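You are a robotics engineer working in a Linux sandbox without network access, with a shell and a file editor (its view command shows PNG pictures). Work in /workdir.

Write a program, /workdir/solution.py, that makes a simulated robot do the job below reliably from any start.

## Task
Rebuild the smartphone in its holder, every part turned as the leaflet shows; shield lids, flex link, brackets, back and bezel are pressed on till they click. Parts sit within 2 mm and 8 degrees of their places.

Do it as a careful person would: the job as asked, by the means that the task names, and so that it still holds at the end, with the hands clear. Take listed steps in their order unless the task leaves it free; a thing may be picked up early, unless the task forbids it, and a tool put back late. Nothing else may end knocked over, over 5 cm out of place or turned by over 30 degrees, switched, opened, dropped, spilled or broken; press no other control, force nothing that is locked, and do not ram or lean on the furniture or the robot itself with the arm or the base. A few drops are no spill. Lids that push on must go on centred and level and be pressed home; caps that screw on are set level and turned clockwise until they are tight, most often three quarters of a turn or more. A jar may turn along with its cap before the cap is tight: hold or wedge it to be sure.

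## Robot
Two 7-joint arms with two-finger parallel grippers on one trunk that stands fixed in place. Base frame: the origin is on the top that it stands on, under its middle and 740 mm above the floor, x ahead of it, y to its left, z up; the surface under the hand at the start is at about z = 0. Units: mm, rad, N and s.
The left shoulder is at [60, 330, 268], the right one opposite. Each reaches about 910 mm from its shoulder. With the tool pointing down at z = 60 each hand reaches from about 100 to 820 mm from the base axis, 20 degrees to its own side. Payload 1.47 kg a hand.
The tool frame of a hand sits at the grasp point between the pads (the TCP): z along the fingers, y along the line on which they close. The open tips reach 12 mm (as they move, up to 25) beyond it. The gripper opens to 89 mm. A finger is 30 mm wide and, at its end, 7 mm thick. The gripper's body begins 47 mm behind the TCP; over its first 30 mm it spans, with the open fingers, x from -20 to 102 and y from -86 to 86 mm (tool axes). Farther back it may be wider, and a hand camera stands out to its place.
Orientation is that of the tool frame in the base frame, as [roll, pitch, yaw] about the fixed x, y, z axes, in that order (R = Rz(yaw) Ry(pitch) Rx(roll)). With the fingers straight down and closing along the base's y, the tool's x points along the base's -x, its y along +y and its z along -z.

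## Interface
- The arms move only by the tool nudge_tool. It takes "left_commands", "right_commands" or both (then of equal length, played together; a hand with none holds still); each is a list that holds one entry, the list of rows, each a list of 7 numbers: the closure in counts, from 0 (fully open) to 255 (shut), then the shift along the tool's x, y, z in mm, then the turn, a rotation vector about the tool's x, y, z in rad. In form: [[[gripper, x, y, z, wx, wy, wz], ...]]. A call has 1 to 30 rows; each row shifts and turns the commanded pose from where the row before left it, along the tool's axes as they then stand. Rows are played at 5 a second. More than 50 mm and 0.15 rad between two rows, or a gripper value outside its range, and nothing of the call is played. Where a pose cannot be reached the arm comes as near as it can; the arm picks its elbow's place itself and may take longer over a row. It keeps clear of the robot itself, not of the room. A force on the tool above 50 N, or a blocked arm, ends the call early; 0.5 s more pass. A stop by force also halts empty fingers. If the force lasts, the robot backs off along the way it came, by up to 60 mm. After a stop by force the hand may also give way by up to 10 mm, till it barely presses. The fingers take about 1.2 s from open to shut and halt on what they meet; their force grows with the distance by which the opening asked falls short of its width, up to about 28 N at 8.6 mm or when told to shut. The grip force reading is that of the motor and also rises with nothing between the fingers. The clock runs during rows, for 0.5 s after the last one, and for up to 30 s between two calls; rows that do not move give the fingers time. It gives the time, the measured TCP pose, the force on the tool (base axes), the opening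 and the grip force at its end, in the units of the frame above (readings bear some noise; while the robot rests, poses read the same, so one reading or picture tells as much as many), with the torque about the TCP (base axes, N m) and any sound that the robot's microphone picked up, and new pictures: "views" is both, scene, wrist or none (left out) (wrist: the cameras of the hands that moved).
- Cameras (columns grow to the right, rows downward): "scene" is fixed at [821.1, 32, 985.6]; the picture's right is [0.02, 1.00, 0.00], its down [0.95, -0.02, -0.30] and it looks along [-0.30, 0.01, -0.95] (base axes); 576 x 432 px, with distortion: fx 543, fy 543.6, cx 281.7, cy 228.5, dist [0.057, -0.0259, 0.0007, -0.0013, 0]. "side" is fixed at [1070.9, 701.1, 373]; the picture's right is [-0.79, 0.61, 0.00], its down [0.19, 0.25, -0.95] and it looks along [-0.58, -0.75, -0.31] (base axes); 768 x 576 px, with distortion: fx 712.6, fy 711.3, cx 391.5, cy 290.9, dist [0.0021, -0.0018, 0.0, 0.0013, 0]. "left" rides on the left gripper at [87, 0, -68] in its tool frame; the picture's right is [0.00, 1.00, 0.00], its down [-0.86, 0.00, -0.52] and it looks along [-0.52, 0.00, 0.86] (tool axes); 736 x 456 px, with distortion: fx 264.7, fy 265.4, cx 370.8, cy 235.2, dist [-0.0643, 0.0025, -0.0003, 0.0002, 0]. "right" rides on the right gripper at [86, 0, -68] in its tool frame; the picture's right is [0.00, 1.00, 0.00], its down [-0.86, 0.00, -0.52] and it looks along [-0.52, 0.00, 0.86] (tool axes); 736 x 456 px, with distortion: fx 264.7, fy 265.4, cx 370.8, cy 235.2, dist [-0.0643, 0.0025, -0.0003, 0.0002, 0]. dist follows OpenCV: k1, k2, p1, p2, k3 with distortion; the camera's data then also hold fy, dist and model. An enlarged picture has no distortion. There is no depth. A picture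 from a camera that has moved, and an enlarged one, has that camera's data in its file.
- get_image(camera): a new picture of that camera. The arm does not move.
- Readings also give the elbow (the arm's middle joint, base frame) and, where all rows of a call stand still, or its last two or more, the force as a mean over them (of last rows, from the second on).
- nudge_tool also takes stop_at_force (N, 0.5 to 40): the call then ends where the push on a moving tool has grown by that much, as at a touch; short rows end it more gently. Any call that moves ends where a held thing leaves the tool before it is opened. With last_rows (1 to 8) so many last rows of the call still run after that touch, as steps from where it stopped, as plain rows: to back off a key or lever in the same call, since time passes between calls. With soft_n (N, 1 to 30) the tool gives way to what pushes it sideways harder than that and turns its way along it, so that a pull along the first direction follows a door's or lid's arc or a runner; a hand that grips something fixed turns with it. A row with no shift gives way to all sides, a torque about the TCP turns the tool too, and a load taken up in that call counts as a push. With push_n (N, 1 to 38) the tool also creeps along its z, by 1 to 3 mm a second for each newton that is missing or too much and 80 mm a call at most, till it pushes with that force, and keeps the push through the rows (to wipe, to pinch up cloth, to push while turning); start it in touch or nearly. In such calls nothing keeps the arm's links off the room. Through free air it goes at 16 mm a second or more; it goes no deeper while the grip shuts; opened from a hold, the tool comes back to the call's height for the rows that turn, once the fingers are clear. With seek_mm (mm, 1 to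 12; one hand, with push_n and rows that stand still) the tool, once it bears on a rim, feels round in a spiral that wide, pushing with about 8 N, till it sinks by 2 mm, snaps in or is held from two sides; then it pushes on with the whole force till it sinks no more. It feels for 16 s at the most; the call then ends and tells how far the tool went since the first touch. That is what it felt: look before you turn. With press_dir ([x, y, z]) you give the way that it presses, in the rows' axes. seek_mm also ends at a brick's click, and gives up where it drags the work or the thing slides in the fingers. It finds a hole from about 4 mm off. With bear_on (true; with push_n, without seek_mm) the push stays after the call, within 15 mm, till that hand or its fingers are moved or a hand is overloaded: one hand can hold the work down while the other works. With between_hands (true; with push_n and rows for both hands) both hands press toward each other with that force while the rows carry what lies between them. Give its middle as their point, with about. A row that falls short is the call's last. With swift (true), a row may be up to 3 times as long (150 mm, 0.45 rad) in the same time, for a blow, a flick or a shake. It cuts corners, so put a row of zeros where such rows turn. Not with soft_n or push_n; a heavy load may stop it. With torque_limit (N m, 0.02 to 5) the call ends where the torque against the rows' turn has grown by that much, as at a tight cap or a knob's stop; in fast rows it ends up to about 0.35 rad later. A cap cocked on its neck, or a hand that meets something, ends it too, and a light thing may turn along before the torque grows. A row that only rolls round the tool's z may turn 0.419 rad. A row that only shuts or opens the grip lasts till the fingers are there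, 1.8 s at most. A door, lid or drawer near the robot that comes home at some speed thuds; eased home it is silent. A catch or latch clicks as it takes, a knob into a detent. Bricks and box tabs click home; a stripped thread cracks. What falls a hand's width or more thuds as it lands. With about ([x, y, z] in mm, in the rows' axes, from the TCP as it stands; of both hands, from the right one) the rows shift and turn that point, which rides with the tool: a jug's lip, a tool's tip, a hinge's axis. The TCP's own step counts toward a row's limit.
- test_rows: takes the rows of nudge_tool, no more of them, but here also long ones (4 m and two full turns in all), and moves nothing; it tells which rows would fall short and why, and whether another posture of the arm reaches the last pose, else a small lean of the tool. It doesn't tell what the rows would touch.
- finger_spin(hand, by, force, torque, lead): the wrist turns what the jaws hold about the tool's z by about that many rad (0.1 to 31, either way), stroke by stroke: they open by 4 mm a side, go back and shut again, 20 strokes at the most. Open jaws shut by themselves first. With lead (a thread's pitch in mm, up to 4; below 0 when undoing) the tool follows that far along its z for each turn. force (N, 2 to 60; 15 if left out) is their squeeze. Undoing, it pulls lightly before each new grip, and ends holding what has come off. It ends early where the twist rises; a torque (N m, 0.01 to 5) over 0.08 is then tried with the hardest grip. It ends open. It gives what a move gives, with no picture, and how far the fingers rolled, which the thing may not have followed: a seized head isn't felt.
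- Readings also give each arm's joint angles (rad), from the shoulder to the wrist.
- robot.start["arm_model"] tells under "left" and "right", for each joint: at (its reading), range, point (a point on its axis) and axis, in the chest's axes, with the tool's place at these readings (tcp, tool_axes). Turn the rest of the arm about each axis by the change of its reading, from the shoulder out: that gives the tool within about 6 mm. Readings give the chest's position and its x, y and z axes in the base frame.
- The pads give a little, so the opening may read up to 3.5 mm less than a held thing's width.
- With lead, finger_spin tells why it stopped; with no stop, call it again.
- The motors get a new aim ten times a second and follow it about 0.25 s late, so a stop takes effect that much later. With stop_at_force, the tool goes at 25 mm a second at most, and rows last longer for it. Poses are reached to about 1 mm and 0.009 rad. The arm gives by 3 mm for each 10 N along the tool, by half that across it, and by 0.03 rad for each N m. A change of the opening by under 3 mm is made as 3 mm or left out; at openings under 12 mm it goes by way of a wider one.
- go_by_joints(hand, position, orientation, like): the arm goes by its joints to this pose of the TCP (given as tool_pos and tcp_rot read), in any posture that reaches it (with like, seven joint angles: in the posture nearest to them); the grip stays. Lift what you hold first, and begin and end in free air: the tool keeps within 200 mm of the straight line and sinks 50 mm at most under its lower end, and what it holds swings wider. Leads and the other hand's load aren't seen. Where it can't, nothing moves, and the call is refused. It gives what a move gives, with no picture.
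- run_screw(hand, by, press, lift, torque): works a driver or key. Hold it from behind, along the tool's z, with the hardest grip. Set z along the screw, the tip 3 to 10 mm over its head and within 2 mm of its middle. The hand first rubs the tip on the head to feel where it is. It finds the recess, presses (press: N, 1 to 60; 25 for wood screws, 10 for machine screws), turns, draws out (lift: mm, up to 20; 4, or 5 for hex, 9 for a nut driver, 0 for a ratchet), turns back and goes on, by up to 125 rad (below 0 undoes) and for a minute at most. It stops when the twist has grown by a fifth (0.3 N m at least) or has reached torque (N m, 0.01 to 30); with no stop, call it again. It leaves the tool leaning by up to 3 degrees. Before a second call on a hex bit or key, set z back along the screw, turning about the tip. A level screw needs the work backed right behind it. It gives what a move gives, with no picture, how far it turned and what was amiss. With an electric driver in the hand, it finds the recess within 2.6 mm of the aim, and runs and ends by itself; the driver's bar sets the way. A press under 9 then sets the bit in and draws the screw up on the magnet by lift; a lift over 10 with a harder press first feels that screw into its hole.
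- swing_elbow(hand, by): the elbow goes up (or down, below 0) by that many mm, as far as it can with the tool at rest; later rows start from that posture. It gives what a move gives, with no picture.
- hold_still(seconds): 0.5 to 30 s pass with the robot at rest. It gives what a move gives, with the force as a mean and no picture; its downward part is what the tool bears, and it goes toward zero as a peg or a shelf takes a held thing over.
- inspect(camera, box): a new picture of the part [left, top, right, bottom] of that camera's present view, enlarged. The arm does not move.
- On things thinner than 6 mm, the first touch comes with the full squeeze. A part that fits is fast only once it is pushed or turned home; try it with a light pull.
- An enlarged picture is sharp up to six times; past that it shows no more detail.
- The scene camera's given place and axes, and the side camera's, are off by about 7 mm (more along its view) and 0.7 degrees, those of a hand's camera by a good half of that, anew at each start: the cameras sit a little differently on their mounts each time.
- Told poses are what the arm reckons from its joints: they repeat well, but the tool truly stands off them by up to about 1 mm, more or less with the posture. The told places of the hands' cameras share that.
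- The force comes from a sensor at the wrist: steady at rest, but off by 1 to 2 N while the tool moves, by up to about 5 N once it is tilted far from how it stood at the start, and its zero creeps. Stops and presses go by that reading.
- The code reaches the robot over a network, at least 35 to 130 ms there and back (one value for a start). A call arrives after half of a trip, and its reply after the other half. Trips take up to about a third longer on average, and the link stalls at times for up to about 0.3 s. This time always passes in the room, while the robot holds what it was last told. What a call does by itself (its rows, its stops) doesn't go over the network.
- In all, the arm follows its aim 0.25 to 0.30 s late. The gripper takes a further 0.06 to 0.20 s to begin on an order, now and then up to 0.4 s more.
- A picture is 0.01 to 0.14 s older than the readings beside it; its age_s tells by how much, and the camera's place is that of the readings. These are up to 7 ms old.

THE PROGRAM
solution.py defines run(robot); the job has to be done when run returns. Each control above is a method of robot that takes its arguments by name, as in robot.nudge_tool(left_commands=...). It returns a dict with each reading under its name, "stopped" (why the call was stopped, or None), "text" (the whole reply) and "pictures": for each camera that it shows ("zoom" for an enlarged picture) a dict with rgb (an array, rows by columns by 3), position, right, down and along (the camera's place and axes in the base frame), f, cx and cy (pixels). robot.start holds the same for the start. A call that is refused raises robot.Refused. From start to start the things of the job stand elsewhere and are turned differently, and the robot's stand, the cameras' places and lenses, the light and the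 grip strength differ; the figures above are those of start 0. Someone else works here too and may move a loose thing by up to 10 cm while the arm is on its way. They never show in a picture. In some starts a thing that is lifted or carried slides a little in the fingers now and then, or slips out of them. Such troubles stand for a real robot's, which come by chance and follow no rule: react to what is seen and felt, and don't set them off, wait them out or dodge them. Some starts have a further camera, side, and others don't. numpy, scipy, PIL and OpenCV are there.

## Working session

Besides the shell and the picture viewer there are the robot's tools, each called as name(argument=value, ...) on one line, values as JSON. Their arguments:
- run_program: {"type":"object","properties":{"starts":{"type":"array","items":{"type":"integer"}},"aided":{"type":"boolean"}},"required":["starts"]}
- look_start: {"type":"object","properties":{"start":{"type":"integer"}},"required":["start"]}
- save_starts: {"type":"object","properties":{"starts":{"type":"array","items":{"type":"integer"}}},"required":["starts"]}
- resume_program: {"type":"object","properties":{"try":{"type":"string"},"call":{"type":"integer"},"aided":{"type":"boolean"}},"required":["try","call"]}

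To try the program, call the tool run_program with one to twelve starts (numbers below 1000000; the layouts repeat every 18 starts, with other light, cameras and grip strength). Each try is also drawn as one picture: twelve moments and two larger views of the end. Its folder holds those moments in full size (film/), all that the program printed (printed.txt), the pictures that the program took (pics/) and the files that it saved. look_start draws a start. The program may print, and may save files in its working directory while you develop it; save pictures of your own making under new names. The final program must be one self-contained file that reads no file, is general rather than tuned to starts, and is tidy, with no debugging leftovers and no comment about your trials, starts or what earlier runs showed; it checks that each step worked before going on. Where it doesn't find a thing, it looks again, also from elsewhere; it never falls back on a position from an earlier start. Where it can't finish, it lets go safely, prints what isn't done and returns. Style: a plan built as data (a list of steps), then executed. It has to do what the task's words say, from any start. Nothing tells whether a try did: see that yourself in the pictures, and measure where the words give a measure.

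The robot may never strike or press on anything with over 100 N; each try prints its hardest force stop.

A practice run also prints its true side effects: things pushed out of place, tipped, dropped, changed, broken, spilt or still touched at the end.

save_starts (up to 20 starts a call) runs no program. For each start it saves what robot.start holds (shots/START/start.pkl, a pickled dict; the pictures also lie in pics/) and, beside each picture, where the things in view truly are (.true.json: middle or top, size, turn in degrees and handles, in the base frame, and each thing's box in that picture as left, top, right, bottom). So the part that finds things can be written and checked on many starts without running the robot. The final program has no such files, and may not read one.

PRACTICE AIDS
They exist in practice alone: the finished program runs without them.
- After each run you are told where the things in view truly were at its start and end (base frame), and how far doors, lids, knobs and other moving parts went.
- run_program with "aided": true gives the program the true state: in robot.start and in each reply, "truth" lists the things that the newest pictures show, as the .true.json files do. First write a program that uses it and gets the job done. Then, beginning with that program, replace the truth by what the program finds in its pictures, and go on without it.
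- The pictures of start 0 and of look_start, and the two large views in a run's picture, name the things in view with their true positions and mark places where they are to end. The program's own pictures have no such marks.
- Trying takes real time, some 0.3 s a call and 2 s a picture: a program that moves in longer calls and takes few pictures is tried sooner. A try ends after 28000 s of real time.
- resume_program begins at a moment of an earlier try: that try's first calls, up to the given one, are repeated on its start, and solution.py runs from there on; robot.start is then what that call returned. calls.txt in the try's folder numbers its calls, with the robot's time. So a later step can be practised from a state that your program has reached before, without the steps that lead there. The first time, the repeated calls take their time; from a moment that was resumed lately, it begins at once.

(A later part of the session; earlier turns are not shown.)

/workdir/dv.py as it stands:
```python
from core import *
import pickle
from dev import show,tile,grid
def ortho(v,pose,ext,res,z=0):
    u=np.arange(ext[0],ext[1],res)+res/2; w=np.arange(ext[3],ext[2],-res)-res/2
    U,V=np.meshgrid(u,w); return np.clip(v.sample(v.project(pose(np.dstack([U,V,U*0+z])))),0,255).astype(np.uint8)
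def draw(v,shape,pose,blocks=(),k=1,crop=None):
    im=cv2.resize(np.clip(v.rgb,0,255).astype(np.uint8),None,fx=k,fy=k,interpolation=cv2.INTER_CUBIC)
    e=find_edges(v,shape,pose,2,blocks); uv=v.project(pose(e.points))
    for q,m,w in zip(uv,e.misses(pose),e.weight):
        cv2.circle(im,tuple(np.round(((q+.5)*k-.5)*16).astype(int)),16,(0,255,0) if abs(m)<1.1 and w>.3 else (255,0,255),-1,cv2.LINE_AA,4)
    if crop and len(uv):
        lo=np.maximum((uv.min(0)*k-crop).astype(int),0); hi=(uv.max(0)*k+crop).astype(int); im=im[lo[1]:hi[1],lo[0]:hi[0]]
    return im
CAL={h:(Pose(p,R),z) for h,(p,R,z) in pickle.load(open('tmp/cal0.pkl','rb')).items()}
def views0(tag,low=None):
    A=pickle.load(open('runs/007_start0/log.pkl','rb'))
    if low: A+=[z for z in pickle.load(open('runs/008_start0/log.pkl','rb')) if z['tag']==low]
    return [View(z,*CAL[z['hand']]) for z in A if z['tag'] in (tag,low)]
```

```bash
cd /workdir; cat src/i_job.py
```

```text
# ---------------------------------------------------------------- fitting a part

ATTEMPTS = 24
HARDEST_PRESS = 40.0
GIVE, SIDE_GIVE, SAG = 0.3, 0.15, 0.025      # mm for each N: the arm along and across the tool, and the holder
TIPPING, LANE = (1.25, 1.42, 1.6), 28.0


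class Fitter:
    """Brings one part from wherever it lies into its seat."""

    def __init__(self, bench, stock, part):
        self.bench, self.stock, self.part = bench, stock, part
        self.held, self.failed = None, []
        self.moves = self.shoves = self.doubts = self.pushes = self.presses = self.upsets = 0

    @property
    def arm(self):
        return self.bench.arm

    @property
    def stuck(self):
        """Whether the part has to come off the holder, so that what lies under it can be checked."""
        return self.upsets >= 3

    def run(self):
        """Tells whether the part is home; if not, it lies clear of the holder."""
        bench, stock, part = self.bench, self.stock, self.part
        trouble, wary = "it would not lie flat", 0
        for arm in bench.arms:
            arm.heard = False
        for _ in range(ATTEMPTS):
            try:
                if wary:
                    self.let_go()
                log('==', part.name, snap(self))  # DEV
                found = stock.seek(part, wary)
                if not found:
                    trouble = "it was not found"
                    break
                if self.stuck and not bench.on_holder(found[0].middle):
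                    return False
                if self.advance(*found):
                    self.upsets += 1
                    self.settle()
                    stock.forget(part)
                    bench.seated.append(part)
                    return True
                wary = 0
            except Setback as setback:
                trouble, wary = setback, wary + 1
                log('SETBACK', setback)  # DEV
        raise Setback(trouble)

    def advance(self, sighting, views):
        """Do what brings the part a step further; tells whether it should now be at its seat."""
        part, pose = self.part, self.on_frame(sighting, views)
        offset = part.offset(pose)
        if offset < 1.0 + 0.3 * part.clicks and self.doubts < 2:
            self.doubts += 1
            return True
        if offset < 8 and self.pushes < 4 and (self.failed or not (part.tall or self.stuck)):
            self.push_home(pose)
            return True
        if offset >= 8 and part.clicks and self.bench.on_holder(sighting.middle, -10):
            self.upsets += 3
        choice = self.choose(sighting, views[0])
        if not isinstance(choice, Grasp):
            self.shove(sighting, *choice)
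            return False
        self.take(sighting, choice)
        if not choice.seat:
            self.set_aside(choice.tips)
            return False
        self.put_in(choice)
        return True

    def on_frame(self, sighting, views):
        """The part's pose in the frame's axes; if it lies on the frame, it is measured against that anew."""
        bench, shape = self.bench, self.part.shape
        if bench.on_holder(sighting.middle, -20):
            views = [bench.tied(view, shape.blocks(sighting.pose)) for view in views]
            if all(views):
                pose, _ = fit(views, shape, bench.frame.inv @ sighting.pose, (1, 1, 1, 0.1, 0.1, 0.1), blocks=bench.built())
                sighting.pose = bench.frame @ pose
                log('  on frame', fmt(Pose(self.part.seat).inv @ pose), round(_, 2))  # DEV
        return bench.frame.inv @ sighting.pose

    def let_go(self):
        """After a setback: set down what the hand still holds, and get clear."""
        arm = self.arm
        if arm.holding:
            self.set_aside()
        else:
            arm.grip(min(FULL_WIDTH, arm.width + 4))
            arm.go(raised(arm.aim))

    def choose(self, sighting, view):
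        """Pick the arm, and a grasp for the seat if the part lies well, else one for a bare place or a shove."""
        bench, part, pose = self.bench, self.part, sighting.pose
        around = Surroundings(sighting, view, bench.built(bench.frame) + self.stock.blocks(part),
                              self.arm.leaflet, self.failed, bench.on_holder(sighting.middle))
        options = [bench.easiest((around.rate(g, pose), [pose @ g.tool], g) for g in rough_grasps(part, pose))]
        if options[0][0] > 3.5:
            options.append(bench.easiest((cost + 2.5 + self.shoves, stroke, stroke) for cost, *stroke in around.shoves(pose)))
        if pose.tilt < 0.07 and not self.stuck:
            grasps = [*seat_grasps(part, bench.built(), bench.tippy)]
            detour = min(g.cost for g in grasps) + 1.0 + 2 * self.moves + 3 * part.large
            options.append(bench.easiest(
                (around.rate(g, pose) - detour, [pose @ g.tool, bench.frame @ g.seat @ g.tool], g) for g in grasps))
        cost, arm, choice = min(options, key=lambda option: option[0])
        if not choice:
            raise Setback("it lies out of reach")
        log(' choose', arm.side, 'costs', [round(float(o[0]), 2) for o in options], *((round(choice.cost, 2), 'w', choice.width, 'tool', fmt(choice.tool), 'seat', bool(choice.seat), 'lift', round(choice.lift, 2), round(choice.floor, 2), 'tips', choice.tips) if isinstance(choice, Grasp) else ('SHOVE', fmt(choice[0]), choice[1].p)))  # DEV
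        keep('clutter', view, part=part.name, P=pose, G=pose @ choice.tool if isinstance(choice, Grasp) else choice[0], w=getattr(choice, 'width', 0), chart=np.packbits(around.clutter > 0), n=around.clutter.shape)  # DEV
        bench.use(arm)
        return choice

    def note_failure(self, soles, why):
        self.failed.append(soles)
        raise Setback(why)

    def shove(self, sighting, start, end):
        """Push the part away from what keeps the fingers off it."""
        arm, way = self.arm, end.p - start.p
        self.shoves += 1
        arm.set_opening(0)
        arm.travel(start.moved(22 * Z), start)
        wanted = start.p[2] - tip_length(0)
        if arm.feel(arm.tip_height - wanted, stride=1):
            if arm.tip_height > wanted + 1.5:
                self.note_failure(arm.pose(finger_soles(0)), "the fingers met something")
            arm.rise(1)
        low = arm.aim
        arm.go(low.moved(way), stride=2, stop_at_force=4)
        log('  shoved', arm.pose.p - low.p, round(arm.tip_height - wanted, 2), arm.reply['stopped'])  # DEV
        self.stock.expect(self.part, sighting.pose.moved(0.8 * (arm.aim.p - low.p)))
        back = arm.aim.moved(-0.2 * way)
        arm.go(back, raised(back))

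    def refit(self, pose, within, margin=12):
        """Look at the part, which should be at the pose's height and within that far of it."""
        shape, view = self.part.shape, self.arm.look_at(self.part.shape, pose, margin)
        blocks = self.bench.built(self.bench.frame) if self.bench.on_holder(pose.p) else []
        starts = pose, search_near(view, shape, pose, within, max(0.4, shape.radius / 60))[1]
        seen, score = max((fit([view], shape, start, (1, 1, 0.02, 0.003, 0.003, 0.05), blocks=blocks) for start in starts),
                          key=lambda item: item[1])
        keep('refit', view, part=self.part.name, P=seen)  # DEV
        log('  refit', seen.p - pose.p, round(score, 2))  # DEV
        if score * colour_score([view], shape, seen, blocks) ** 0.7 < 0.35:
            raise Setback("it is no longer there")
        return seen

    def reach_round(self, pose, grasp):
        """Bring the open fingers down beside the part, gauging their height by touch; gives the part's pose."""
        arm, bench, shape = self.arm, self.bench, self.part.shape
        arm.set_opening(min(FULL_WIDTH, grasp.width + grasp.gap))
        tool = pose @ grasp.tool
        arm.travel(tool.moved(max(20, shape.bounds(pose).corners()[:, 2].max() - lowest(tool) + 15) * Z), tool)
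        pose = self.refit(pose, 5)
        tool = pose @ grasp.tool
        bottom, top = np.sort(shape.bounds(pose).corners()[:, 2])[[0, -1]]
        arm.go(tool.moved((top + 8 - lowest(tool)) * Z))
        if bench.on_holder(pose.p) or (pose.tilt > 0.07 and self.part.large):
            arm.feel(arm.tip_height - tool.p[2] + tip_length(arm.width), stride=1)
        else:
            stand = STAND_HEIGHT * (abs(bottom - STAND_HEIGHT - bench.mat) < 2)
            touched = arm.feel(arm.tip_height - bottom + stand + 2)
            error = min((arm.tip_height + height - bottom for height in (0, stand)), key=abs)
            if touched and grasp.seat and abs(error) < 1.3:
                pose = pose.moved(error * Z)
            log('  touch', touched, round(error, 2), arm.read('force'))  # DEV
        wanted = (pose @ grasp.tool).p[2] - tip_length(arm.width)
        if arm.tip_height > max(wanted + grasp.spare, bottom + 1):
            log('  above wanted', round(arm.tip_height - wanted, 2))  # DEV
            self.note_failure(grasp.soles(arm.pose), "the fingers met something")
        for step in range(3):
            if abs(wanted - arm.tip_height) < 0.5 or (not step and arm.tip_height > wanted):
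                break
            arm.rise(np.round(wanted - arm.tip_height))
        log('  depth error', round(wanted - arm.tip_height, 2))  # DEV
        return pose

    def take(self, sighting, grasp):
        """Pick the part up, and note its pose in the tool's axes."""
        arm, part = self.arm, self.part
        self.stock.doubted.append(sighting.middle)
        pose = self.reach_round(sighting.pose, grasp)
        if grasp.seat:
            pose = self.refit(pose, 1.5)
        self.held, soles = arm.pose.inv @ pose, grasp.soles(arm.pose)
        arm.grip(grasp.width - SQUEEZE)
        log('  shut', arm.width, arm.read('grip_force'), arm.read('force'))  # DEV
        if self.bench.on_holder(pose.p) and arm.width > grasp.width + 1.5:
            arm.grip(grasp.width + grasp.gap)
            self.note_failure(soles, "the fingers caught something else")
        if not (arm.holding and arm.rise(10) and arm.holding):
            self.note_failure(soles, "the fingers lost it")
        self.stock.take(Sighting(part, pose, sighting.score))
        self.failed, self.doubts, self.pushes = [], 0, 0
        if grasp.seat:
            if abs(arm.width - grasp.width) > 0.7:
                raise Setback("it sits askew in the fingers")
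            grip = Pose((grasp.body.x, grasp.body.y, 0))
            squared = turn(-wrap(self.held.yaw, np.pi / 2) * Z) @ self.held.R
            self.held = Pose((self.held @ grip).p * (1, 0, 1), squared) @ grip.inv
            self.sight_held(arm.look_at(part.shape, arm.pose @ self.held), first=True)

    def sight_held(self, view, first=False):
        """Measure the held part's pose, or check it. To the camera, a sag looks much like a slide along the fingers."""
        shape, pose, reaches = self.part.shape, view.tool @ self.held, (14, 7, 3, 2, 1.5)
        seen, score = fit([view], shape, pose, (1, 1, 1 if self.part is BACK else 0.05, 0.02, 0.02, 0.02), reaches)
        changed = score < 0.3 or np.linalg.norm(seen.p - pose.p) > (1.0 if first else 0.6)
        log('  held', view.tool.R.T @ (seen.p - pose.p), np.degrees(rotvec_of(seen.R @ pose.R.T)), round(score, 2), self.arm.width)  # DEV
        if changed:
            sagged = (fit([view], shape, pose.moved(-sag * Z), (0.15, 0.15, 1, 0.03, 0.03, 0.02), reaches) for sag in (1, 2, 3))
            seen, score = max((*sagged, (seen, score - 0.05)), key=lambda item: item[1])
            log('  SLID', view.tool.R.T @ (seen.p - pose.p), np.degrees(rotvec_of(seen.R @ pose.R.T)), round(score, 2))  # DEV
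        keep('held', view, part=self.part.name, P=seen)  # DEV
        if score < 0.3 or apart(seen.p, pose.p) > 2.5 or seen.tilt > pose.tilt + 0.1:
            raise Setback("it slid in the fingers")
        if first or changed:
            self.held = view.tool.inv @ seen

    def carry(self, goal, low):
        """Travel with the part; if it falls on the way, it is expected near the hand."""
        arm = self.arm
        try:
            arm.travel(goal, low)
        finally:
            if not arm.holding:
                self.stock.expect_near(self.part, (arm.pose @ self.held).p)
        if not arm.holding:
            raise Setback("it slipped out of the fingers")

    def stance(self, yaw, pitch, place):
        """The tool pose in which the held part, or else the hand, touches down at a place."""
        shape, tool = self.part.shape, upright(0, 0, 0, yaw, -pitch)
        bottom = min(lowest(tool), shape.bounds(tool @ self.held).corners()[:, 2].min())
        return tool.moved((*(place - (tool @ self.held)(shape.middle))[:2], place[2] - bottom))

    def on_edge(self, tool):
        """Whether the held part would not fall face up by itself."""
        return (tool @ self.held).R[2, 2] < 0.5

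    def resting_poses(self, tips):
        """The tool poses in which the held part may be set down, roughly the best first, each after its cost."""
        arm, stand = self.arm, self.stock.stands.get(self.part)
        if stand and not tips:
            for yaw in stand.yaw - (upright(0, 0, 0, 0) @ self.held).yaw + np.pi * np.arange(2):
                yield -1, self.stance(yaw, 0, stand.p)
        for pitch in TIPPING if tips else (0,):
            trial = self.stance(0, pitch, 0 * Z)
            lane = LANE * (tips and self.on_edge(trial))
            if pitch <= min(TIPPING) or (lane and lowest(trial) > 1):
                places = self.stock.bare_places(self.part, arm.pose.p, lane)
                for cost, place in places[:30] + places[30::10]:
                    for wrist in (0, 0.5, -0.5, 1, -1, 1.5, -1.5):
                        tool = self.stance(arm.outward(place) + wrist, pitch, np.array([*place[:2], self.bench.mat]))
                        yield cost + 4 * (max(TIPPING) - pitch), tool.moved(lane * unit(tool.R[:, 2] * (1, 1, 0)))

    def set_aside(self, tips=False):
        """Set the held part down on its stand or on a bare place of the mat, with the hand tipped over if need be.

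        A part that is left on its edge is let go on the move, so that it tumbles onto its underside.
        """
        arm, bench, part = self.arm, self.bench, self.part
        things = bench.built(bench.frame) + self.stock.blocks(part)
        things += [Block(Pose(place), np.full(3, 8)) for place, _ in self.stock.spots]
        best = np.inf, None
        for cost, tool in self.resting_poses(tips):
            if cost < best[0]:
                sweep = -3.5 * LANE * unit(tool.R[:, 2] * (1, 1, 0)) * (tips and self.on_edge(tool))
                hand = np.vstack([tool(HAND[:, :3]) + t * sweep for t in (0, 0.5, 1)])
                cost += max(0, 6 - min(np.min(thing.distance(hand) - np.tile(HAND[:, 3], 3)) for thing in things))
                if cost < best[0]:
                    cost += max(arm.strain(tool), arm.strain(tool.moved(sweep)) if sweep.any() else 0)
                    best = min(best, (cost, (tool, sweep)), key=lambda item: item[0])
        if not best[1]:
            raise Setback("there is no bare place for it")
        tool, sweep = best[1]
        log(' aside', round(best[0], 2), fmt(tool), sweep)  # DEV
        self.moves += 1
        self.carry(tool.moved(8 * Z), tool)
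        touched = arm.feel(16)
        log('  down', touched, arm.pose.p - tool.p, arm.read('force'), arm.read('joint angles'))  # DEV
        pose, opening = arm.pose @ self.held, min(FULL_WIDTH, arm.width + 6)
        if sweep.any():
            arm.rise(2)
            arm.play([arm.aim.moved(t * sweep / 4) for t in range(1, 5)], openings=(arm.opening, arm.opening, opening + 4))
            log('  swept', arm.reply['stopped'])  # DEV
        arm.grip(opening)
        if tips:
            self.stock.expect_near(part, pose(part.shape.middle) + sweep / 2)
        else:
            self.stock.expect(part, flat(*pose(part.shape.middle)[:2], max(bench.mat, pose.p[2]), pose.yaw))
        arm.go(raised(arm.aim))

    def sight_goal(self, grasp, check=False):
        """The seat's exact pose in a new picture, or None where the holder has gone."""
        arm, bench, part, base = self.arm, self.bench, self.part, self.part.base
        view = arm.look_at(part.shape, arm.pose @ self.held, 30)
        if check:
            self.sight_held(view)
        blocks = part.shape.blocks(arm.pose @ self.held)
        frame = bench.sight_frame(view, blocks)
        if frame and base:
            seen, score = fit([view], base.shape, frame @ Pose(base.seat), (0.3, 0.3, 0.02, 0.001, 0.001, 0.01),
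                              (3, 2, 1.5), blocks + bench.built(frame, base))
            log('     base', fmt((frame @ Pose(base.seat)).inv @ seen), round(score, 2))  # DEV
            frame = seen @ Pose(base.seat).inv if score > 0.5 else frame
        if frame and check: keep('seat', view, part=part.name, P=arm.pose @ self.held, F=frame)  # DEV
        return frame and frame @ grasp.seat

    def over_seat(self, grasp, hover):
        """Carry the part over its seat; gives the seat's exact pose."""
        arm, bench = self.arm, self.bench
        for _ in range(2):
            tool = bench.frame @ grasp.seat @ self.held.inv
            self.carry(tool.moved((hover + 5) * Z), tool)
            seat = self.sight_goal(grasp, check=True)
            if seat:
                return seat
            bench.use(bench.other)
            try:
                bench.find_holder()
            finally:
                bench.use(arm)
        raise Setback("the holder keeps moving")

    def steer(self, grasp, seat, hover, tolerance):
        """Bring the held part exactly over its seat, by sight for the last bit; gives the seat's pose."""
        arm, part = self.arm, self.part
        for step in range(12):
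            goal = seat.moved(hover * Z)
            if part.misfit(arm.pose @ self.held, goal) < 0.6 and abs((arm.pose @ self.held).p[2] - goal.p[2]) < 1:
                seat = self.sight_goal(grasp) or seat
                log('     resight', goal.inv(seat.moved(hover * Z).p))  # DEV
                goal = seat.moved(hover * Z)
            misfit = part.misfit(arm.pose @ self.held, goal)
            shift, rotvec = best_step(arm.pose, self.held, goal, part)
            log('     steer', round(misfit, 2), shift, np.round(rotvec / ANGLE_STEP), arm.read('joint angles') if misfit > 1 else '')  # DEV
            if not arm.holding or not shift[2] and (misfit < tolerance + 0.015 * step or not np.any([shift, rotvec])):
                break
            arm.play([arm.aim.moved(shift, rotvec)], still=2, stop_at_force=4)
        return seat

    def put_in(self, grasp):
        """Lower the part into its seat as far as the fingers allow, and let it go."""
        arm, part = self.arm, self.part
        clear = max(part.rim, grasp.lift)
        hover = grasp.floor if grasp.floor > clear else clear + 1.5
        seat = self.over_seat(grasp, hover)
        self.stock.expect(part, seat)
        for attempt in range(5):
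            tolerance = 0.15 + 0.04 * attempt
            seat = self.steer(grasp, seat, hover, tolerance)
            free, pose = arm.read("force")[2], arm.pose @ self.held
            log('  steered', fmt(seat.inv @ pose))  # DEV
            if part.misfit(pose, seat) > 0.6 and arm.holding:
                continue
            for _ in range(int(np.clip(hover - grasp.floor + 0.5, 0, 7))):
                arm.rise(-1)
                pose = arm.pose @ self.held
                if arm.read("force")[2] - free > 1.5 or not arm.holding:
                    break
            log('     down', (seat.inv @ pose).p, round(part.misfit(pose, seat), 2), round(arm.read("force")[2] - free, 1))  # DEV
            if (seat.inv @ pose).p[2] < part.rim - 0.9 or not arm.holding:
                break
            seat = self.sight_goal(grasp) or seat
            log('     seen', (seat.inv @ pose).p, round(part.misfit(pose, seat), 2))  # DEV
            if part.misfit(pose, seat) < tolerance + 0.15 or attempt == 4:
                break
            arm.rise(2)
        arm.grip(grasp.width + RELEASE_GAP)
        arm.rise(25)

    def check(self):
        """See that the part is at its seat; gives how far off it is."""
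        offset = self.bench.sight_seat(self.bench.examine(self.part), self.part)
        if offset > 2.6:
            raise Setback("it is not at its seat")
        return offset

    def push_home(self, pose):
        """Push a part that lies on the rim of its seat from the side, till it drops in."""
        arm, bench, part = self.arm, self.bench, self.part
        self.pushes += 1
        self.stock.expect(part, bench.frame @ Pose(part.seat))
        strokes = sorted(strokes_on(part, pose, bench.built()), key=lambda stroke: -stroke[0])[:12]
        merit, start, end = max(strokes, key=lambda stroke: stroke[0] - 0.3 * arm.strain(bench.frame @ stroke[1]))
        arm.set_opening(0)
        arm.travel((bench.frame @ start).moved(12 * Z), bench.frame @ start)
        frame = bench.sight_frame(arm.look_at(FRAME, bench.frame), part.shape.blocks(bench.frame @ pose))
        if not frame:
            raise Setback("the holder has moved")
        start, end = frame @ start, frame @ end
        drop = np.floor(arm.tip_height - start.p[2] + tip_length(0))
        log('  push', fmt(Pose(part.seat).inv @ pose), round(merit, 2), fmt(frame.inv @ start), round(arm.tip_height - drop - frame.p[2], 2))  # DEV
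        if arm.feel(drop, stride=1):
            raise Setback("the fingers met something")
        low, ahead, free = arm.aim, unit(end.p - start.p), arm.read("force")
        for _ in range(20):
            if (arm.pose.p - end.p) @ ahead > 0.2 * self.pushes or np.linalg.norm(arm.read("force") - free) > 6:
                break
            arm.go(arm.aim.moved(ahead), still=2)
            log('  pushed', round((arm.pose.p - end.p) @ ahead, 2), arm.read('force') - free, arm.reply['stopped'])  # DEV
        arm.go(low, low.moved(28 * Z), still=0)

    def press(self, spot):
        """Press with the shut fingers, ever harder if the part is to click; gives its height over its seat.

        The arm bends sideways under the load, so each step also gives way to the sideways force.
        """
        arm, part, frame = self.arm, self.part, self.bench.frame
        top = np.add(part.seat, (*spot, part.top))
        options = sorted(presses_on(top, self.bench.built()), key=lambda option: -option[1])[:8]
        tool = frame @ max(options, key=lambda option: option[1] - 0.3 * arm.strain(frame @ option[0]))[0]
        arm.set_opening(0)
        arm.travel(tool.moved(7 * Z), tool)
        free = arm.read("force")
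        arm.feel(10, stride=1)
        start, highest = arm.aim, 1.95 + 0.2 * self.presses if part.clicks else 2.8
        self.presses += 1
        for steps_left in range(14 if part.clicks else 1, -1, -1):
            force = arm.read("force") - free
            height = frame.inv((*arm.pose.p[:2], arm.tip_height))[2] - top[2] + SAG * force[2]
            step = min(2.0, GIVE * ((HARDEST_PRESS if part.clicks else 7) - force[2]))
            if start is arm.aim: log('     touch', round(height, 2), force)  # DEV
            if arm.heard or height > highest + 0.6 * (arm.aim is not start) or step < 0.5 or not steps_left:
                break
            arm.play([arm.aim.moved((*(1.5 * SIDE_GIVE * force[:2]), -step))], still=2)
        log('     press', round(height, 2), force, arm.heard, arm.reply['stopped'] or '')  # DEV
        arm.go(start, start.moved(25 * Z), still=0)
        return height

    def settle(self):
        """Make sure that the part is home: by its click if it has one, else by sight."""
        offset = self.check()
        if self.part.clicks:
            heights = [self.press(spot) for spot in self.part.spots if not self.arm.heard]
            home = self.arm.heard or (self.doubts and max(heights) < 0.35)
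        else:
            if 1.0 < offset < 1.9:
                self.press((0, 0))
                offset = self.check()
            home = offset < 1.0 + 0.3 * self.doubts
        if not home:
            raise Setback("it did not go home")
```

```bash
cd /workdir; cat src/j_plan.py; cat x_base.py; cat x_drop.py; cat build.sh; cat ep.sh l.sh; cat tmp/t_mock.py
```

```text
# ---------------------------------------------------------------- the plan

def make_plan(bench, stock):
    """The job as a list of steps: what each achieves, how often it is tried, and its action with the arguments."""
    def fit_part(part):
        for _ in range(3):
            if Fitter(bench, stock, part).run():
                return
            review()
        raise Setback("it does not go into its seat")

    def review():
        displaced = bench.displaced()
        for part in displaced:
            bench.seated.remove(part)
            stock.expect(part, bench.frame @ Pose(part.seat))
        for part in displaced:
            fit_part(part)

    plan = [("find the leaflet", 1, bench.find_leaflet), ("find the holder", 2, bench.find_holder)]
    for arm in bench.arms:
        plan += [(f"gauge the {arm.side} camera", 3, bench.calibrate, arm.side),
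                 (f"gauge the {arm.side} finger tips", 3, bench.gauge_tips)]
        plan += [("survey the table", 2, stock.survey, y) for y in STATIONS if y * arm.sign > 0]
    for panel in LEAFLET:
        plan += [(f"fit the {part.name}", 1, fit_part, part) for part in panel]
        if BACK not in panel and BEZEL not in panel:
            plan.append(("check the parts in the frame", 1, review))
    return plan


def carry_out(step):
    """Gives what went wrong at the last try, or None when the step is done."""
    _, tries, action, *arguments = step
    trouble = None
    for _ in range(tries):
        try:
            return action(*arguments)
        except Setback as setback:
            trouble = setback
            log('STEP SETBACK', setback)  # DEV
    return trouble


def withdraw(bench):
    """Set down whatever a hand holds, and park both."""
    for arm in sorted(bench.arms, key=lambda each: each is not bench.arm):
        if arm.holding:
            arm.feel(arm.tip_height + 2)
            arm.grip(arm.width + 6)
        try:
            bench.park(arm)
        except Setback:
            arm.rise(100)


def run(robot):
    bench = Bench(robot)
    plan = make_plan(bench, Stock(bench))
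    for number, step in enumerate(plan):
        trouble = carry_out(step)
        if trouble:
            print(f"Could not {step[0]}: {trouble}.")
            print("Not done:", "; ".join(dict.fromkeys(later[0] for later in plan[number:])))
            break
    else:
        print("The phone is rebuilt.")
    withdraw(bench)


import pickle,time,sys,re
np.set_printoptions(precision=2,suppress=True,linewidth=200)
def fmt(p): return f'{p.p} {np.degrees(rotvec_of(p.R)).round(1)}'
LOG=[]
OUT=[]
def say(*a,**k):
    if not OUT: OUT.append(open('log.txt','w'))
    print(*a,**k,file=OUT[0],flush=True)
BACKS=[]
def log(*a):
    if 'SETBACK' in str(a[0]) or a[0]=='DROP': BACKS.append((SNAPS[-1]['part'][:8] if SNAPS else '')+':'+str(a[1])[-22:])
    say(*[re.sub(r'array\(|np.float64\(','(',str(x)) for x in a])
def keep(tag,v,**k):
    LOG.append(dict(tag=tag,rgb=cv2.imencode('.jpg',np.clip(v.rgb,0,255).astype(np.uint8),[1,95])[1],pose=(v.pose.p,v.pose.R),f=v.f,centre=v.centre,tool=(v.tool.p,v.tool.R),blocks=[(b.pose.p,b.pose.R,b.half) for b in v.blocks],**{n:(x.p,x.R) if isinstance(x,Pose) else x for n,x in k.items()}))
    if tag not in('zoom',): say(f'[{len(LOG)-1}]',end='')
SEEN=set()
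def odd(r):
    for l in r['text'].split('\n'):
        if not re.match(r'(t:|left_|right_|chest|truth|(left|right) joints allow)',l) and 'changed by as much as was asked' not in l:
            k=re.sub(r'[-\d.]+','#',l)
            if k not in SEEN or re.search('heard|leant|left the tool|stopped|short',l): SEEN.add(k); say('      TEXT',r.get('t'),l[:300])
SNAPS=[]
def pp(p): return (p.p.tolist(),p.R.tolist())
def snap(f):
    b,s=f.bench,f.stock; t=max(a.reply.get('t',0) for a in b.arms)
    SNAPS.append(dict(t=t,part=f.part.name,arm=b.arm.side,arms=[(pp(a.camera),float(a.zoom),float(a.tip_error),pp(b.frames[a])) for a in b.arms],leaf=(pp(b.arm.leaflet.pose),b.arm.leaflet.half.tolist()),
      seated=[p.name for p in b.seated],leads=[(l.part.name,pp(l.pose),float(l.score)) for l in s.leads],stands={p.name:pp(q) for p,q in s.stands.items()},bare=[(p.tolist(),float(r)) for p,r in s.bare]))
    return t
real_run=run
def run(robot):
    t0=time.time(); c0=time.process_time()
    try: real_run(robot)
    finally: pickle.dump(LOG,open('log.pkl','wb')); pickle.dump(SNAPS,open('snaps.pkl','wb')); print('real',round(time.time()-t0),'cpu',round(time.process_time()-c0),len(BACKS),'setbacks',*BACKS[:6],sep=' | ')
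TRUTH=[]
class Spy:
    def __init__(s,r): s.r=r
    def __getattr__(s,n): return getattr(s.r,n)
    def inspect(s,**k):
        r=s.r.inspect(**k); TRUTH[:]=r.get('truth') or []
        if isinstance(r.get('truth'),dict): TRUTH[:]=r['truth'].get('things',[])
        return r
_keep=keep; LASTT={}
def keep(tag,v,**k):
    _keep(tag,v,**k)
    if tag in('comb','close','after') and 'part' in k:
        t=next((t for t in TRUTH if k['part'] in t['name']),None)
        if t: LOG[-1]['truth']=t
        s=t and f"{t['centre']} tilt {t['tilt']} yaw {t['yaw']}"
        if TRUTH and tag!='after' and LASTT.get(k['part'])!=s: LASTT[k['part']]=s; say(' truth',s)
_run0=run
def run(robot): _run0(Spy(robot))

# practice only: let go of parts on the way, to exercise the recovery
RNG=None; DROPS={}
_carry=Fitter.carry
def carry(self,goal,low):
    global RNG
    arm=self.arm
    if RNG is None: RNG=np.random.default_rng(int(abs(arm.robot.start['left_tool_pos'][0]*1000+arm.robot.start['right_tool_pos'][1]*77+arm.camera.p[0]*1e4))+SEED)
    if self.bench.on_holder(goal.p) and not DROPS.get(self.part) and RNG.random()<RATE:
        DROPS[self.part]=1
        a,b=raised(arm.aim),raised(goal); t=RNG.uniform(.25,1.0); d=unit(b.p-a.p)
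        mid=a.moved(t*(b.p-a.p)-40*d,t*rotvec_of(b.R@a.R.T))
        if arm.strain(mid)<5:
            _carry(self,mid,mid); o=arm.opening
            arm.play([mid.moved(k*15*d) for k in (1,2,3)],still=2,openings=(o,min(FULL_WIDTH,arm.width+5)))
            pose=arm.pose@self.held
            self.stock.expect_near(self.part,pose.p)
            log('DROP',self.part.name,round(t,2),self.bench.frame.inv(pose.p))
            raise Setback('dropped for practice')
    _carry(self,goal,low)
Fitter.carry=carry
cd /workdir; cat src/[a-y]_*.py > core.py; cat core.py $1 > solution.py
# ep.sh RUN: one line per part that needed more than one attempt
python - "$@" <<'PY'
import sys,re,glob
for pat in sys.argv[1:]:
  for r in sorted(glob.glob('runs/'+pat)):
    L=open(r+'/log.txt').read().split('\n'); eps=[]
    for n,l in enumerate(L):
        m=re.match(r'(?:\[\d+\])*== (.*) ([\d.]+)$',l)
        if m:
            if not eps or eps[-1][0]!=m[1]: eps.append([m[1],n+1,[]])
            eps[-1][2].append('|')
        elif eps:
            e=eps[-1][2]
            if 'SETBACK' in l and 'practice' not in l: e.append({'ers met something':'MET','no longer there':'GONE','fingers lost it':'LOST','not at its seat':'NOTSEAT','did not go home':'NOTHOME','out of the fingers':'SLIP','slid in the fingers':'SLID!'}.get(next((k for k in('ers met something','no longer there','fingers lost it','not at its seat','did not go home','out of the fingers','slid in the fingers') if k in l),''),l.split('SETBACK')[1][:40]))
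            elif 'DROP' in l: e.append('drop')
            elif 'SHOVE' in l: e.append('shove')
            elif 'tips True' in l: e.append('tip')
            elif 'seat False' in l: e.append('rough')
            elif '  push ' in l: e.append('push')
            elif 'SLID' in l: e.append('sag')
            elif 'swept' in l: e.append('swept')
            elif 'passed its limit' in l: e.append('F50')
            elif 'leant' in l: e.append('LEANT')
    print(r[5:],len(eps),'parts')
    for nm,n,e in eps:
        if len(e)>1: print('   ',nm,f'@{n}',' '.join(e[1:])[:170])
PY
# l.sh RUN FROM N
tail -n +$2 runs/$1/log.txt | sed -E 's/   frame \[[^]]*\] [-0-9.]+ [0-9.]+$//; s/ +/ /g; s/stopped \((left|right) hand\): the held thing left the tool.*/LEFT-TOOL/' | grep -v '^\s*\(\[[0-9]*\]\)*\s*$' | grep -v "${X:-zzzz}" | head -$3 | cut -c1-${W:-200}
import pickle,time,numpy as np, solution as S
from solution import *
S.say=lambda *a,**k: print(*a,**k)
st=pickle.load(open('shots/1/start.pkl','rb'))
class Refused(Exception): pass
class Fake:
    Refused=Refused
    def __init__(s): s.start=st; s.r=dict(st); s.r.update(stopped=None,text=''); s.ch={h:Chain(st,h) for h in('left','right')}; s.hold=None
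    def pose(s,h): return Pose(s.r[h+'_tool_pos'],Rotation.from_euler('xyz',s.r[h+'_tcp_rot']).as_matrix())
    def setp(s,h,p): s.r=dict(s.r); s.r[h+'_tool_pos']=p.p; s.r[h+'_tcp_rot']=Rotation.from_matrix(p.R).as_euler('xyz')
    def nudge_tool(s,**k):
        h='left' if 'left_commands' in k else 'right'; p=s.pose(h)
        for r in k[h+'_commands'][0]:
            assert np.linalg.norm(r[1:4])<=50 and np.linalg.norm(r[4:])<=.15 and 0<=r[0]<=255,r
            p=p@Pose(r[1:4],turn(r[4:]))
        s.setp(h,p); w=88.8*(1-r[0]/255)
        s.r[h+'_width']=max(w,s.hold or 0); s.r[h+'_grip_force']=16*(s.hold is not None and w<s.hold)
        return s.r
    def go_by_joints(s,hand,position,orientation,like):
        s.setp(hand,Pose(position,Rotation.from_euler('xyz',orientation).as_matrix())); s.r[hand+'_joint angles']=like; return s.r
    def inspect(s,camera,box): return dict(pictures=dict(zoom=dict(rgb=np.full((456,736,3),150,np.uint8),f=265*736/(box[2]-box[0]),cx=368,cy=228)))
SN=pickle.load(open('runs/037_start37/snaps.pkl','rb'))
by={p.name:p for p in PARTS}
def setup(k):
    N=SN[k]; r=Fake(); b=Bench(r); s=Stock(b)
    for a,(cam,zoom,tip,fr) in zip(b.arms,N['arms']):
        a.camera,a.zoom,a.tip_error=Pose(*cam),zoom,tip; b.frames[a]=Pose(*fr); a.leaflet=Block(Pose(*N['leaf'][0]),np.array(N['leaf'][1]))
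    b.seated=[by[n] for n in N['seated']]
    s.leads=[Sighting(by[n],Pose(*p),sc) for n,p,sc in N['leads']]; s.bare=[(np.array(p),x) for p,x in N['bare']]
    return r,b,s
for part,R,place in [(FLEX,turn(np.pi*X),(480,200)),(MAIN_CAMERA,turn(np.pi*X),(480,200)),(EARPIECE,turn(np.pi/2*X),(520,-200)),(BEZEL,turn(np.pi*X),(480,200)),(BACK,turn(np.pi*X),(480,250)),(BATTERY,turn(np.pi*X),(480,250)),(MAIN_BOARD,turn(np.pi*X),(480,250)),(SILVER_BRACKET,turn(np.pi/2*X),(480,250)),(SILVER_BRACKET,turn(np.pi*X),(480,250)),(BACK,np.eye(3),None),(SMALL_LID,np.eye(3),None)]:
    r,b,s=setup(3); f=Fitter(b,s,part); t=time.process_time()
    if place: pose=Pose((*place,0),R); pose=pose.moved((b.mat-part.shape.bounds(pose).corners()[:,2].min())*Z)
    else: pose=b.frame@Pose((55+part.shape.size[0]/2+1,0,-26))
    si=Sighting(part,pose,.9); b.arm.face(pose.p,[np.pi],200,0); v=b.arm.look([pose.p],80)
    print('=====',part.name,round(np.degrees(pose.tilt)))
    c=f.choose(si,v); print('  cpu',round(time.process_time()-t,1))
    if isinstance(c,Grasp):
        b.arm.travel(pose@c.tool); f.held=c.tool.inv; r.hold=c.width; b.arm.grip(c.width-2)
        try: f.set_aside(c.tips)
        except Setback as e: print('SETBACK',e)
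    else: f.shove(si,*c)
    print('  cpu',round(time.process_time()-t,1))
```

```bash
cd /workdir; sh ep.sh '039_*'; ls runs | tail -30; du -sh runs; df -h . | tail -1
```

```text
039_start0 2 parts
    front camera @59 drop | tip MET | tip MET | tip MET | tip MET | tip MET | tip MET | tip MET | tip MET | tip MET | tip MET | tip MET | shove | shove | tip MET | shove | shove | tip MET | s
039_start10 19 parts
    earpiece @31 drop |
    main camera @158 drop |
    ringer @266 GONE | drop | tip swept |
    small shield lid @516  the right arm was stopped: stopped in r | tip |
    large shield lid @589 drop |
    back @799 drop | rough |
    bezel @864 LOST | drop |
039_start13 3 parts
    earpiece @32 drop | LOST |
    wide camera @116 drop | MET | MET | MET | MET | MET | MET | MET | MET | MET | rough MET | shove | MET | rough MET | MET | MET | rough MET | MET | rough MET | rough MET | rough MET | MET |
039_start14 19 parts
    earpiece @32 drop | tip swept |
    charging board @184 drop |
    headphone jack @224 rough |
    ringer @264 MET | rough |
    antenna @356 rough |
    black bracket @690 drop |
    back @805 sag
    bezel @832 drop |
039_start15 17 parts
    earpiece @32 drop | tip LEANT LEANT LEANT LEANT LEANT swept |
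    main camera @168 drop | shove |
    vibration unit @335 drop |
    silver bracket @726 drop | rough MET | rough GONE | rough MET | shove MET | shove MET | rough MET | GONE | shove MET | LEANT LEANT LEANT LEANT LEANT LEANT rough GONE | rough GONE | LEANT LEA
039_start16 5 parts
    charging board @203 drop | MET | MET | shove | rough MET | rough MET | MET | MET | shove | shove | MET | shove | MET | MET | MET | MET | shove | MET | shove | MET | rough MET | MET | MET | s
039_start17 19 parts
    earpiece @32 drop | GONE |
    charging board @181 drop |
    vibration unit @330 drop | tip MET | tip MET | tip MET | shove | tip MET | shove | rough |
    fingerprint sensor @450 drop | tip |
    large shield lid @642 drop | LOST | rough |
    black bracket @751 drop | MET | MET | shove |
    back @893 drop |
039_start3 19 parts
    headphone jack @177 drop |
    ringer @223 drop |
    antenna @303 rough GONE | rough MET | rough |
    fingerprint sensor @359 drop | MET |
    large shield lid @566 drop |
    flex link @659 drop | LOST | shove | shove | shove | shove |
    bezel @861 tip swept |
039_start4 9 parts
    front camera @65 F50
    charging board @157 drop | rough MET | shove | rough MET | rough MET | rough MET | shove | shove | shove | rough MET | rough MET | rough MET | shove | rough MET | shove | shove | shove | sho
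    headphone jack @321  the left arm was stopped: stopped (left | tip swept |
    antenna @455 rough | drop | tip MET | tip MET | tip MET | tip MET | tip MET | shove | tip MET | tip MET | tip MET | shove | tip MET | shove | tip LOST | shove | shove F50 F50 | shove 
039_start5 2 parts
    front camera @55 drop | tip MET | tip MET | tip MET | tip MET | tip MET | shove | tip MET | shove | tip MET | shove | shove | tip MET | shove | shove | shove | shove | tip MET | tip MET |
039_start6 19 parts
    wide camera @96 drop |
    black bracket @591 LOST |
    back @768 sag
039_start7 5 parts
    charging board @174 drop | MET | rough MET | MET | rough MET | MET | tip MET | tip GONE | MET | shove | rough MET | rough MET | rough MET | rough MET | rough MET | MET | shove | rough MET | 
032_start19
033_start19
034_start19
035_start19
036_start19
037_start37
037_start38
037_start39
037_start41
037_start43
037_start44
037_start45
037_start46
037_start47
037_start48
037_start50
037_start52
038_start43
039_start0
039_start10
039_start13
039_start14
039_start15
039_start16
039_start17
039_start3
039_start4
039_start5
039_start6
039_start7
785M	runs
/dev/vda        252G  2.3G   79G   3% /
```

```bash
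cd /workdir; cat lv.py; cat tmp/v1.py; ls -la runs/039_start*/ | head -60
```

```text
from dv import *
import sys
BY={p.name:p for p in PARTS}
def mk(z):
    v=View.__new__(View); v.pose=Pose(*z['pose']); v.f=z['f']; v.centre=z['centre']; v.rgb=(z['rgb'] if z['rgb'].ndim==3 else cv2.imdecode(z['rgb'],1)).astype(np.float32); v.size=np.array(v.rgb.shape[1::-1]); v.blocks=[Block(Pose(p,R),h) for p,R,h in z.get('blocks',[])]; v.tool=Pose(*z['tool']); return v
def sheet(run,sel,n=4,fx=.6,name='a',over=True,gamma=.7):
    A=pickle.load(open(run+'/log.pkl','rb')); ims=[]
    for i,z in enumerate(A):
        if not sel(i,z): continue
        v=mk(z); im=draw(v,BY[z['part']].shape,Pose(*z['P'])) if over and 'P' in z else v.rgb
        im=(255*(im/255)**gamma).astype(np.uint8); cv2.putText(im,f"{i} {z['tag']} {z.get('part','')}",(5,25),0,.9,(255,0,0),2); ims.append(im)
    show(name,cv2.resize(tile(ims,n),None,fx=fx,fy=fx,interpolation=cv2.INTER_AREA))
np.set_printoptions(precision=2,suppress=True,linewidth=200)
def fmt(p): return f'{p.p} {np.degrees(rotvec_of(p.R)).round(1)}'
from lv import *
def grasp_img(z,gamma=.7):
    v=mk(z); im=draw(v,BY[z['part']].shape,Pose(*z['P'])); im=np.ascontiguousarray((255*(np.clip(im,0,255)/255)**gamma).astype(np.uint8))
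    G=Pose(*z['G']); w=z['w']
    for s in(-1,1):
        q=G([(x,s*(w/2+y),tip_length(w)) for x,y in((-16,0),(16,0),(16,9.5 if w else 5.7),(-16,9.5 if w else 5.7))]); cv2.polylines(im,[v.project(q).astype(np.int32)],True,(255,0,255),1)
    return im
if __name__=='__main__':
    ims=[]
    for a in sys.argv[1:]:
        r,*idx=a.split(':'); A=pickle.load(open(f'runs/{r}/log.pkl','rb'))
        for i in idx:
            z=A[int(i)]
            if z['tag']=='clutter': im=grasp_img(z)
            else:
                v=mk(z); im=draw(v,BY[z['part']].shape,Pose(*z['P'])) if 'P' in z and 'part' in z and z['tag']!='close' else v.rgb
                im=(255*(np.clip(im,0,255)/255)**.7).astype(np.uint8)
            im=np.ascontiguousarray(im); cv2.putText(im,f"{r[-7:]} {i} {z['tag']} {z.get('part','')}",(5,25),0,.8,(255,0,0),2); ims.append(im)
    n=2 if len(ims)<=4 else 3
    show('a',cv2.resize(tile(ims,n),None,fx=1 if n==2 else .72,fy=1 if n==2 else .72,interpolation=cv2.INTER_AREA))
runs/039_start0/:
total 3460
drwxr-xr-x  2 agent agent    4096 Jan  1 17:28 .
drwxr-xr-x 78 agent agent    4096 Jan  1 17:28 ..
-rw-r--r--  1 agent agent   78198 Jan  1  1970 calls.txt
-rw-r--r--  1 agent agent 1373070 Jan  1  1970 film.png
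-rw-r--r--  1 agent agent   84215 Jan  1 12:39 log.txt
-rw-r--r--  1 agent agent     713 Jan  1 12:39 printed.txt
-rw-r--r--  1 agent agent 1867552 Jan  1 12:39 snaps.pkl
-rw-r--r--  1 agent agent  117584 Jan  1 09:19 solution.py

runs/039_start10/:
total 21248
drwxr-xr-x  2 agent agent     4096 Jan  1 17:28 .
drwxr-xr-x 78 agent agent     4096 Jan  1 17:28 ..
-rw-r--r--  1 agent agent    34293 Jan  1  1970 calls.txt
-rw-r--r--  1 agent agent  1498650 Jan  1  1970 film.png
-rw-r--r--  1 agent agent 18637225 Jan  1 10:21 log.pkl
-rw-r--r--  1 agent agent    47373 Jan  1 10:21 log.txt
-rw-r--r--  1 agent agent      216 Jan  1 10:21 printed.txt
-rw-r--r--  1 agent agent  1399686 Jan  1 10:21 snaps.pkl
-rw-r--r--  1 agent agent   117584 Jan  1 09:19 solution.py

runs/039_start13/:
total 3636
drwxr-xr-x  2 agent agent    4096 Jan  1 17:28 .
drwxr-xr-x 78 agent agent    4096 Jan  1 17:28 ..
-rw-r--r--  1 agent agent   63041 Jan  1  1970 calls.txt
-rw-r--r--  1 agent agent 1492599 Jan  1  1970 film.png
-rw-r--r--  1 agent agent   62354 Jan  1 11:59 log.txt
-rw-r--r--  1 agent agent     669 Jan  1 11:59 printed.txt
-rw-r--r--  1 agent agent 1963603 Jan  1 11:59 snaps.pkl
-rw-r--r--  1 agent agent  117584 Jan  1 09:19 solution.py

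runs/039_start14/:
total 18328
drwxr-xr-x  2 agent agent     4096 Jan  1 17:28 .
drwxr-xr-x 78 agent agent     4096 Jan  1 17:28 ..
-rw-r--r--  1 agent agent    31361 Jan  1  1970 calls.txt
-rw-r--r--  1 agent agent  1490738 Jan  1  1970 film.png
-rw-r--r--  1 agent agent 15792892 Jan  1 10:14 log.pkl
-rw-r--r--  1 agent agent    44232 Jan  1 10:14 log.txt
-rw-r--r--  1 agent agent      228 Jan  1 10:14 printed.txt
-rw-r--r--  1 agent agent  1272307 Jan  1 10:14 snaps.pkl
-rw-r--r--  1 agent agent   117584 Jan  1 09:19 solution.py

runs/039_start15/:
total 4056
drwxr-xr-x  2 agent agent    4096 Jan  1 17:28 .
drwxr-xr-x 78 agent agent    4096 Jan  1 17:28 ..
-rw-r--r--  1 agent agent  246326 Jan  1  1970 calls.txt
-rw-r--r--  1 agent agent 1554286 Jan  1  1970 film.png
-rw-r--r--  1 agent agent  195594 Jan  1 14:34 log.txt
-rw-r--r--  1 agent agent     356 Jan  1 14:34 printed.txt
-rw-r--r--  1 agent agent 2017503 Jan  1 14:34 snaps.pkl
-rw-r--r--  1 agent agent  117584 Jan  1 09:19 solution.py

runs/039_start16/:
total 13564
drwxr-xr-x  2 agent agent     4096 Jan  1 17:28 .
```

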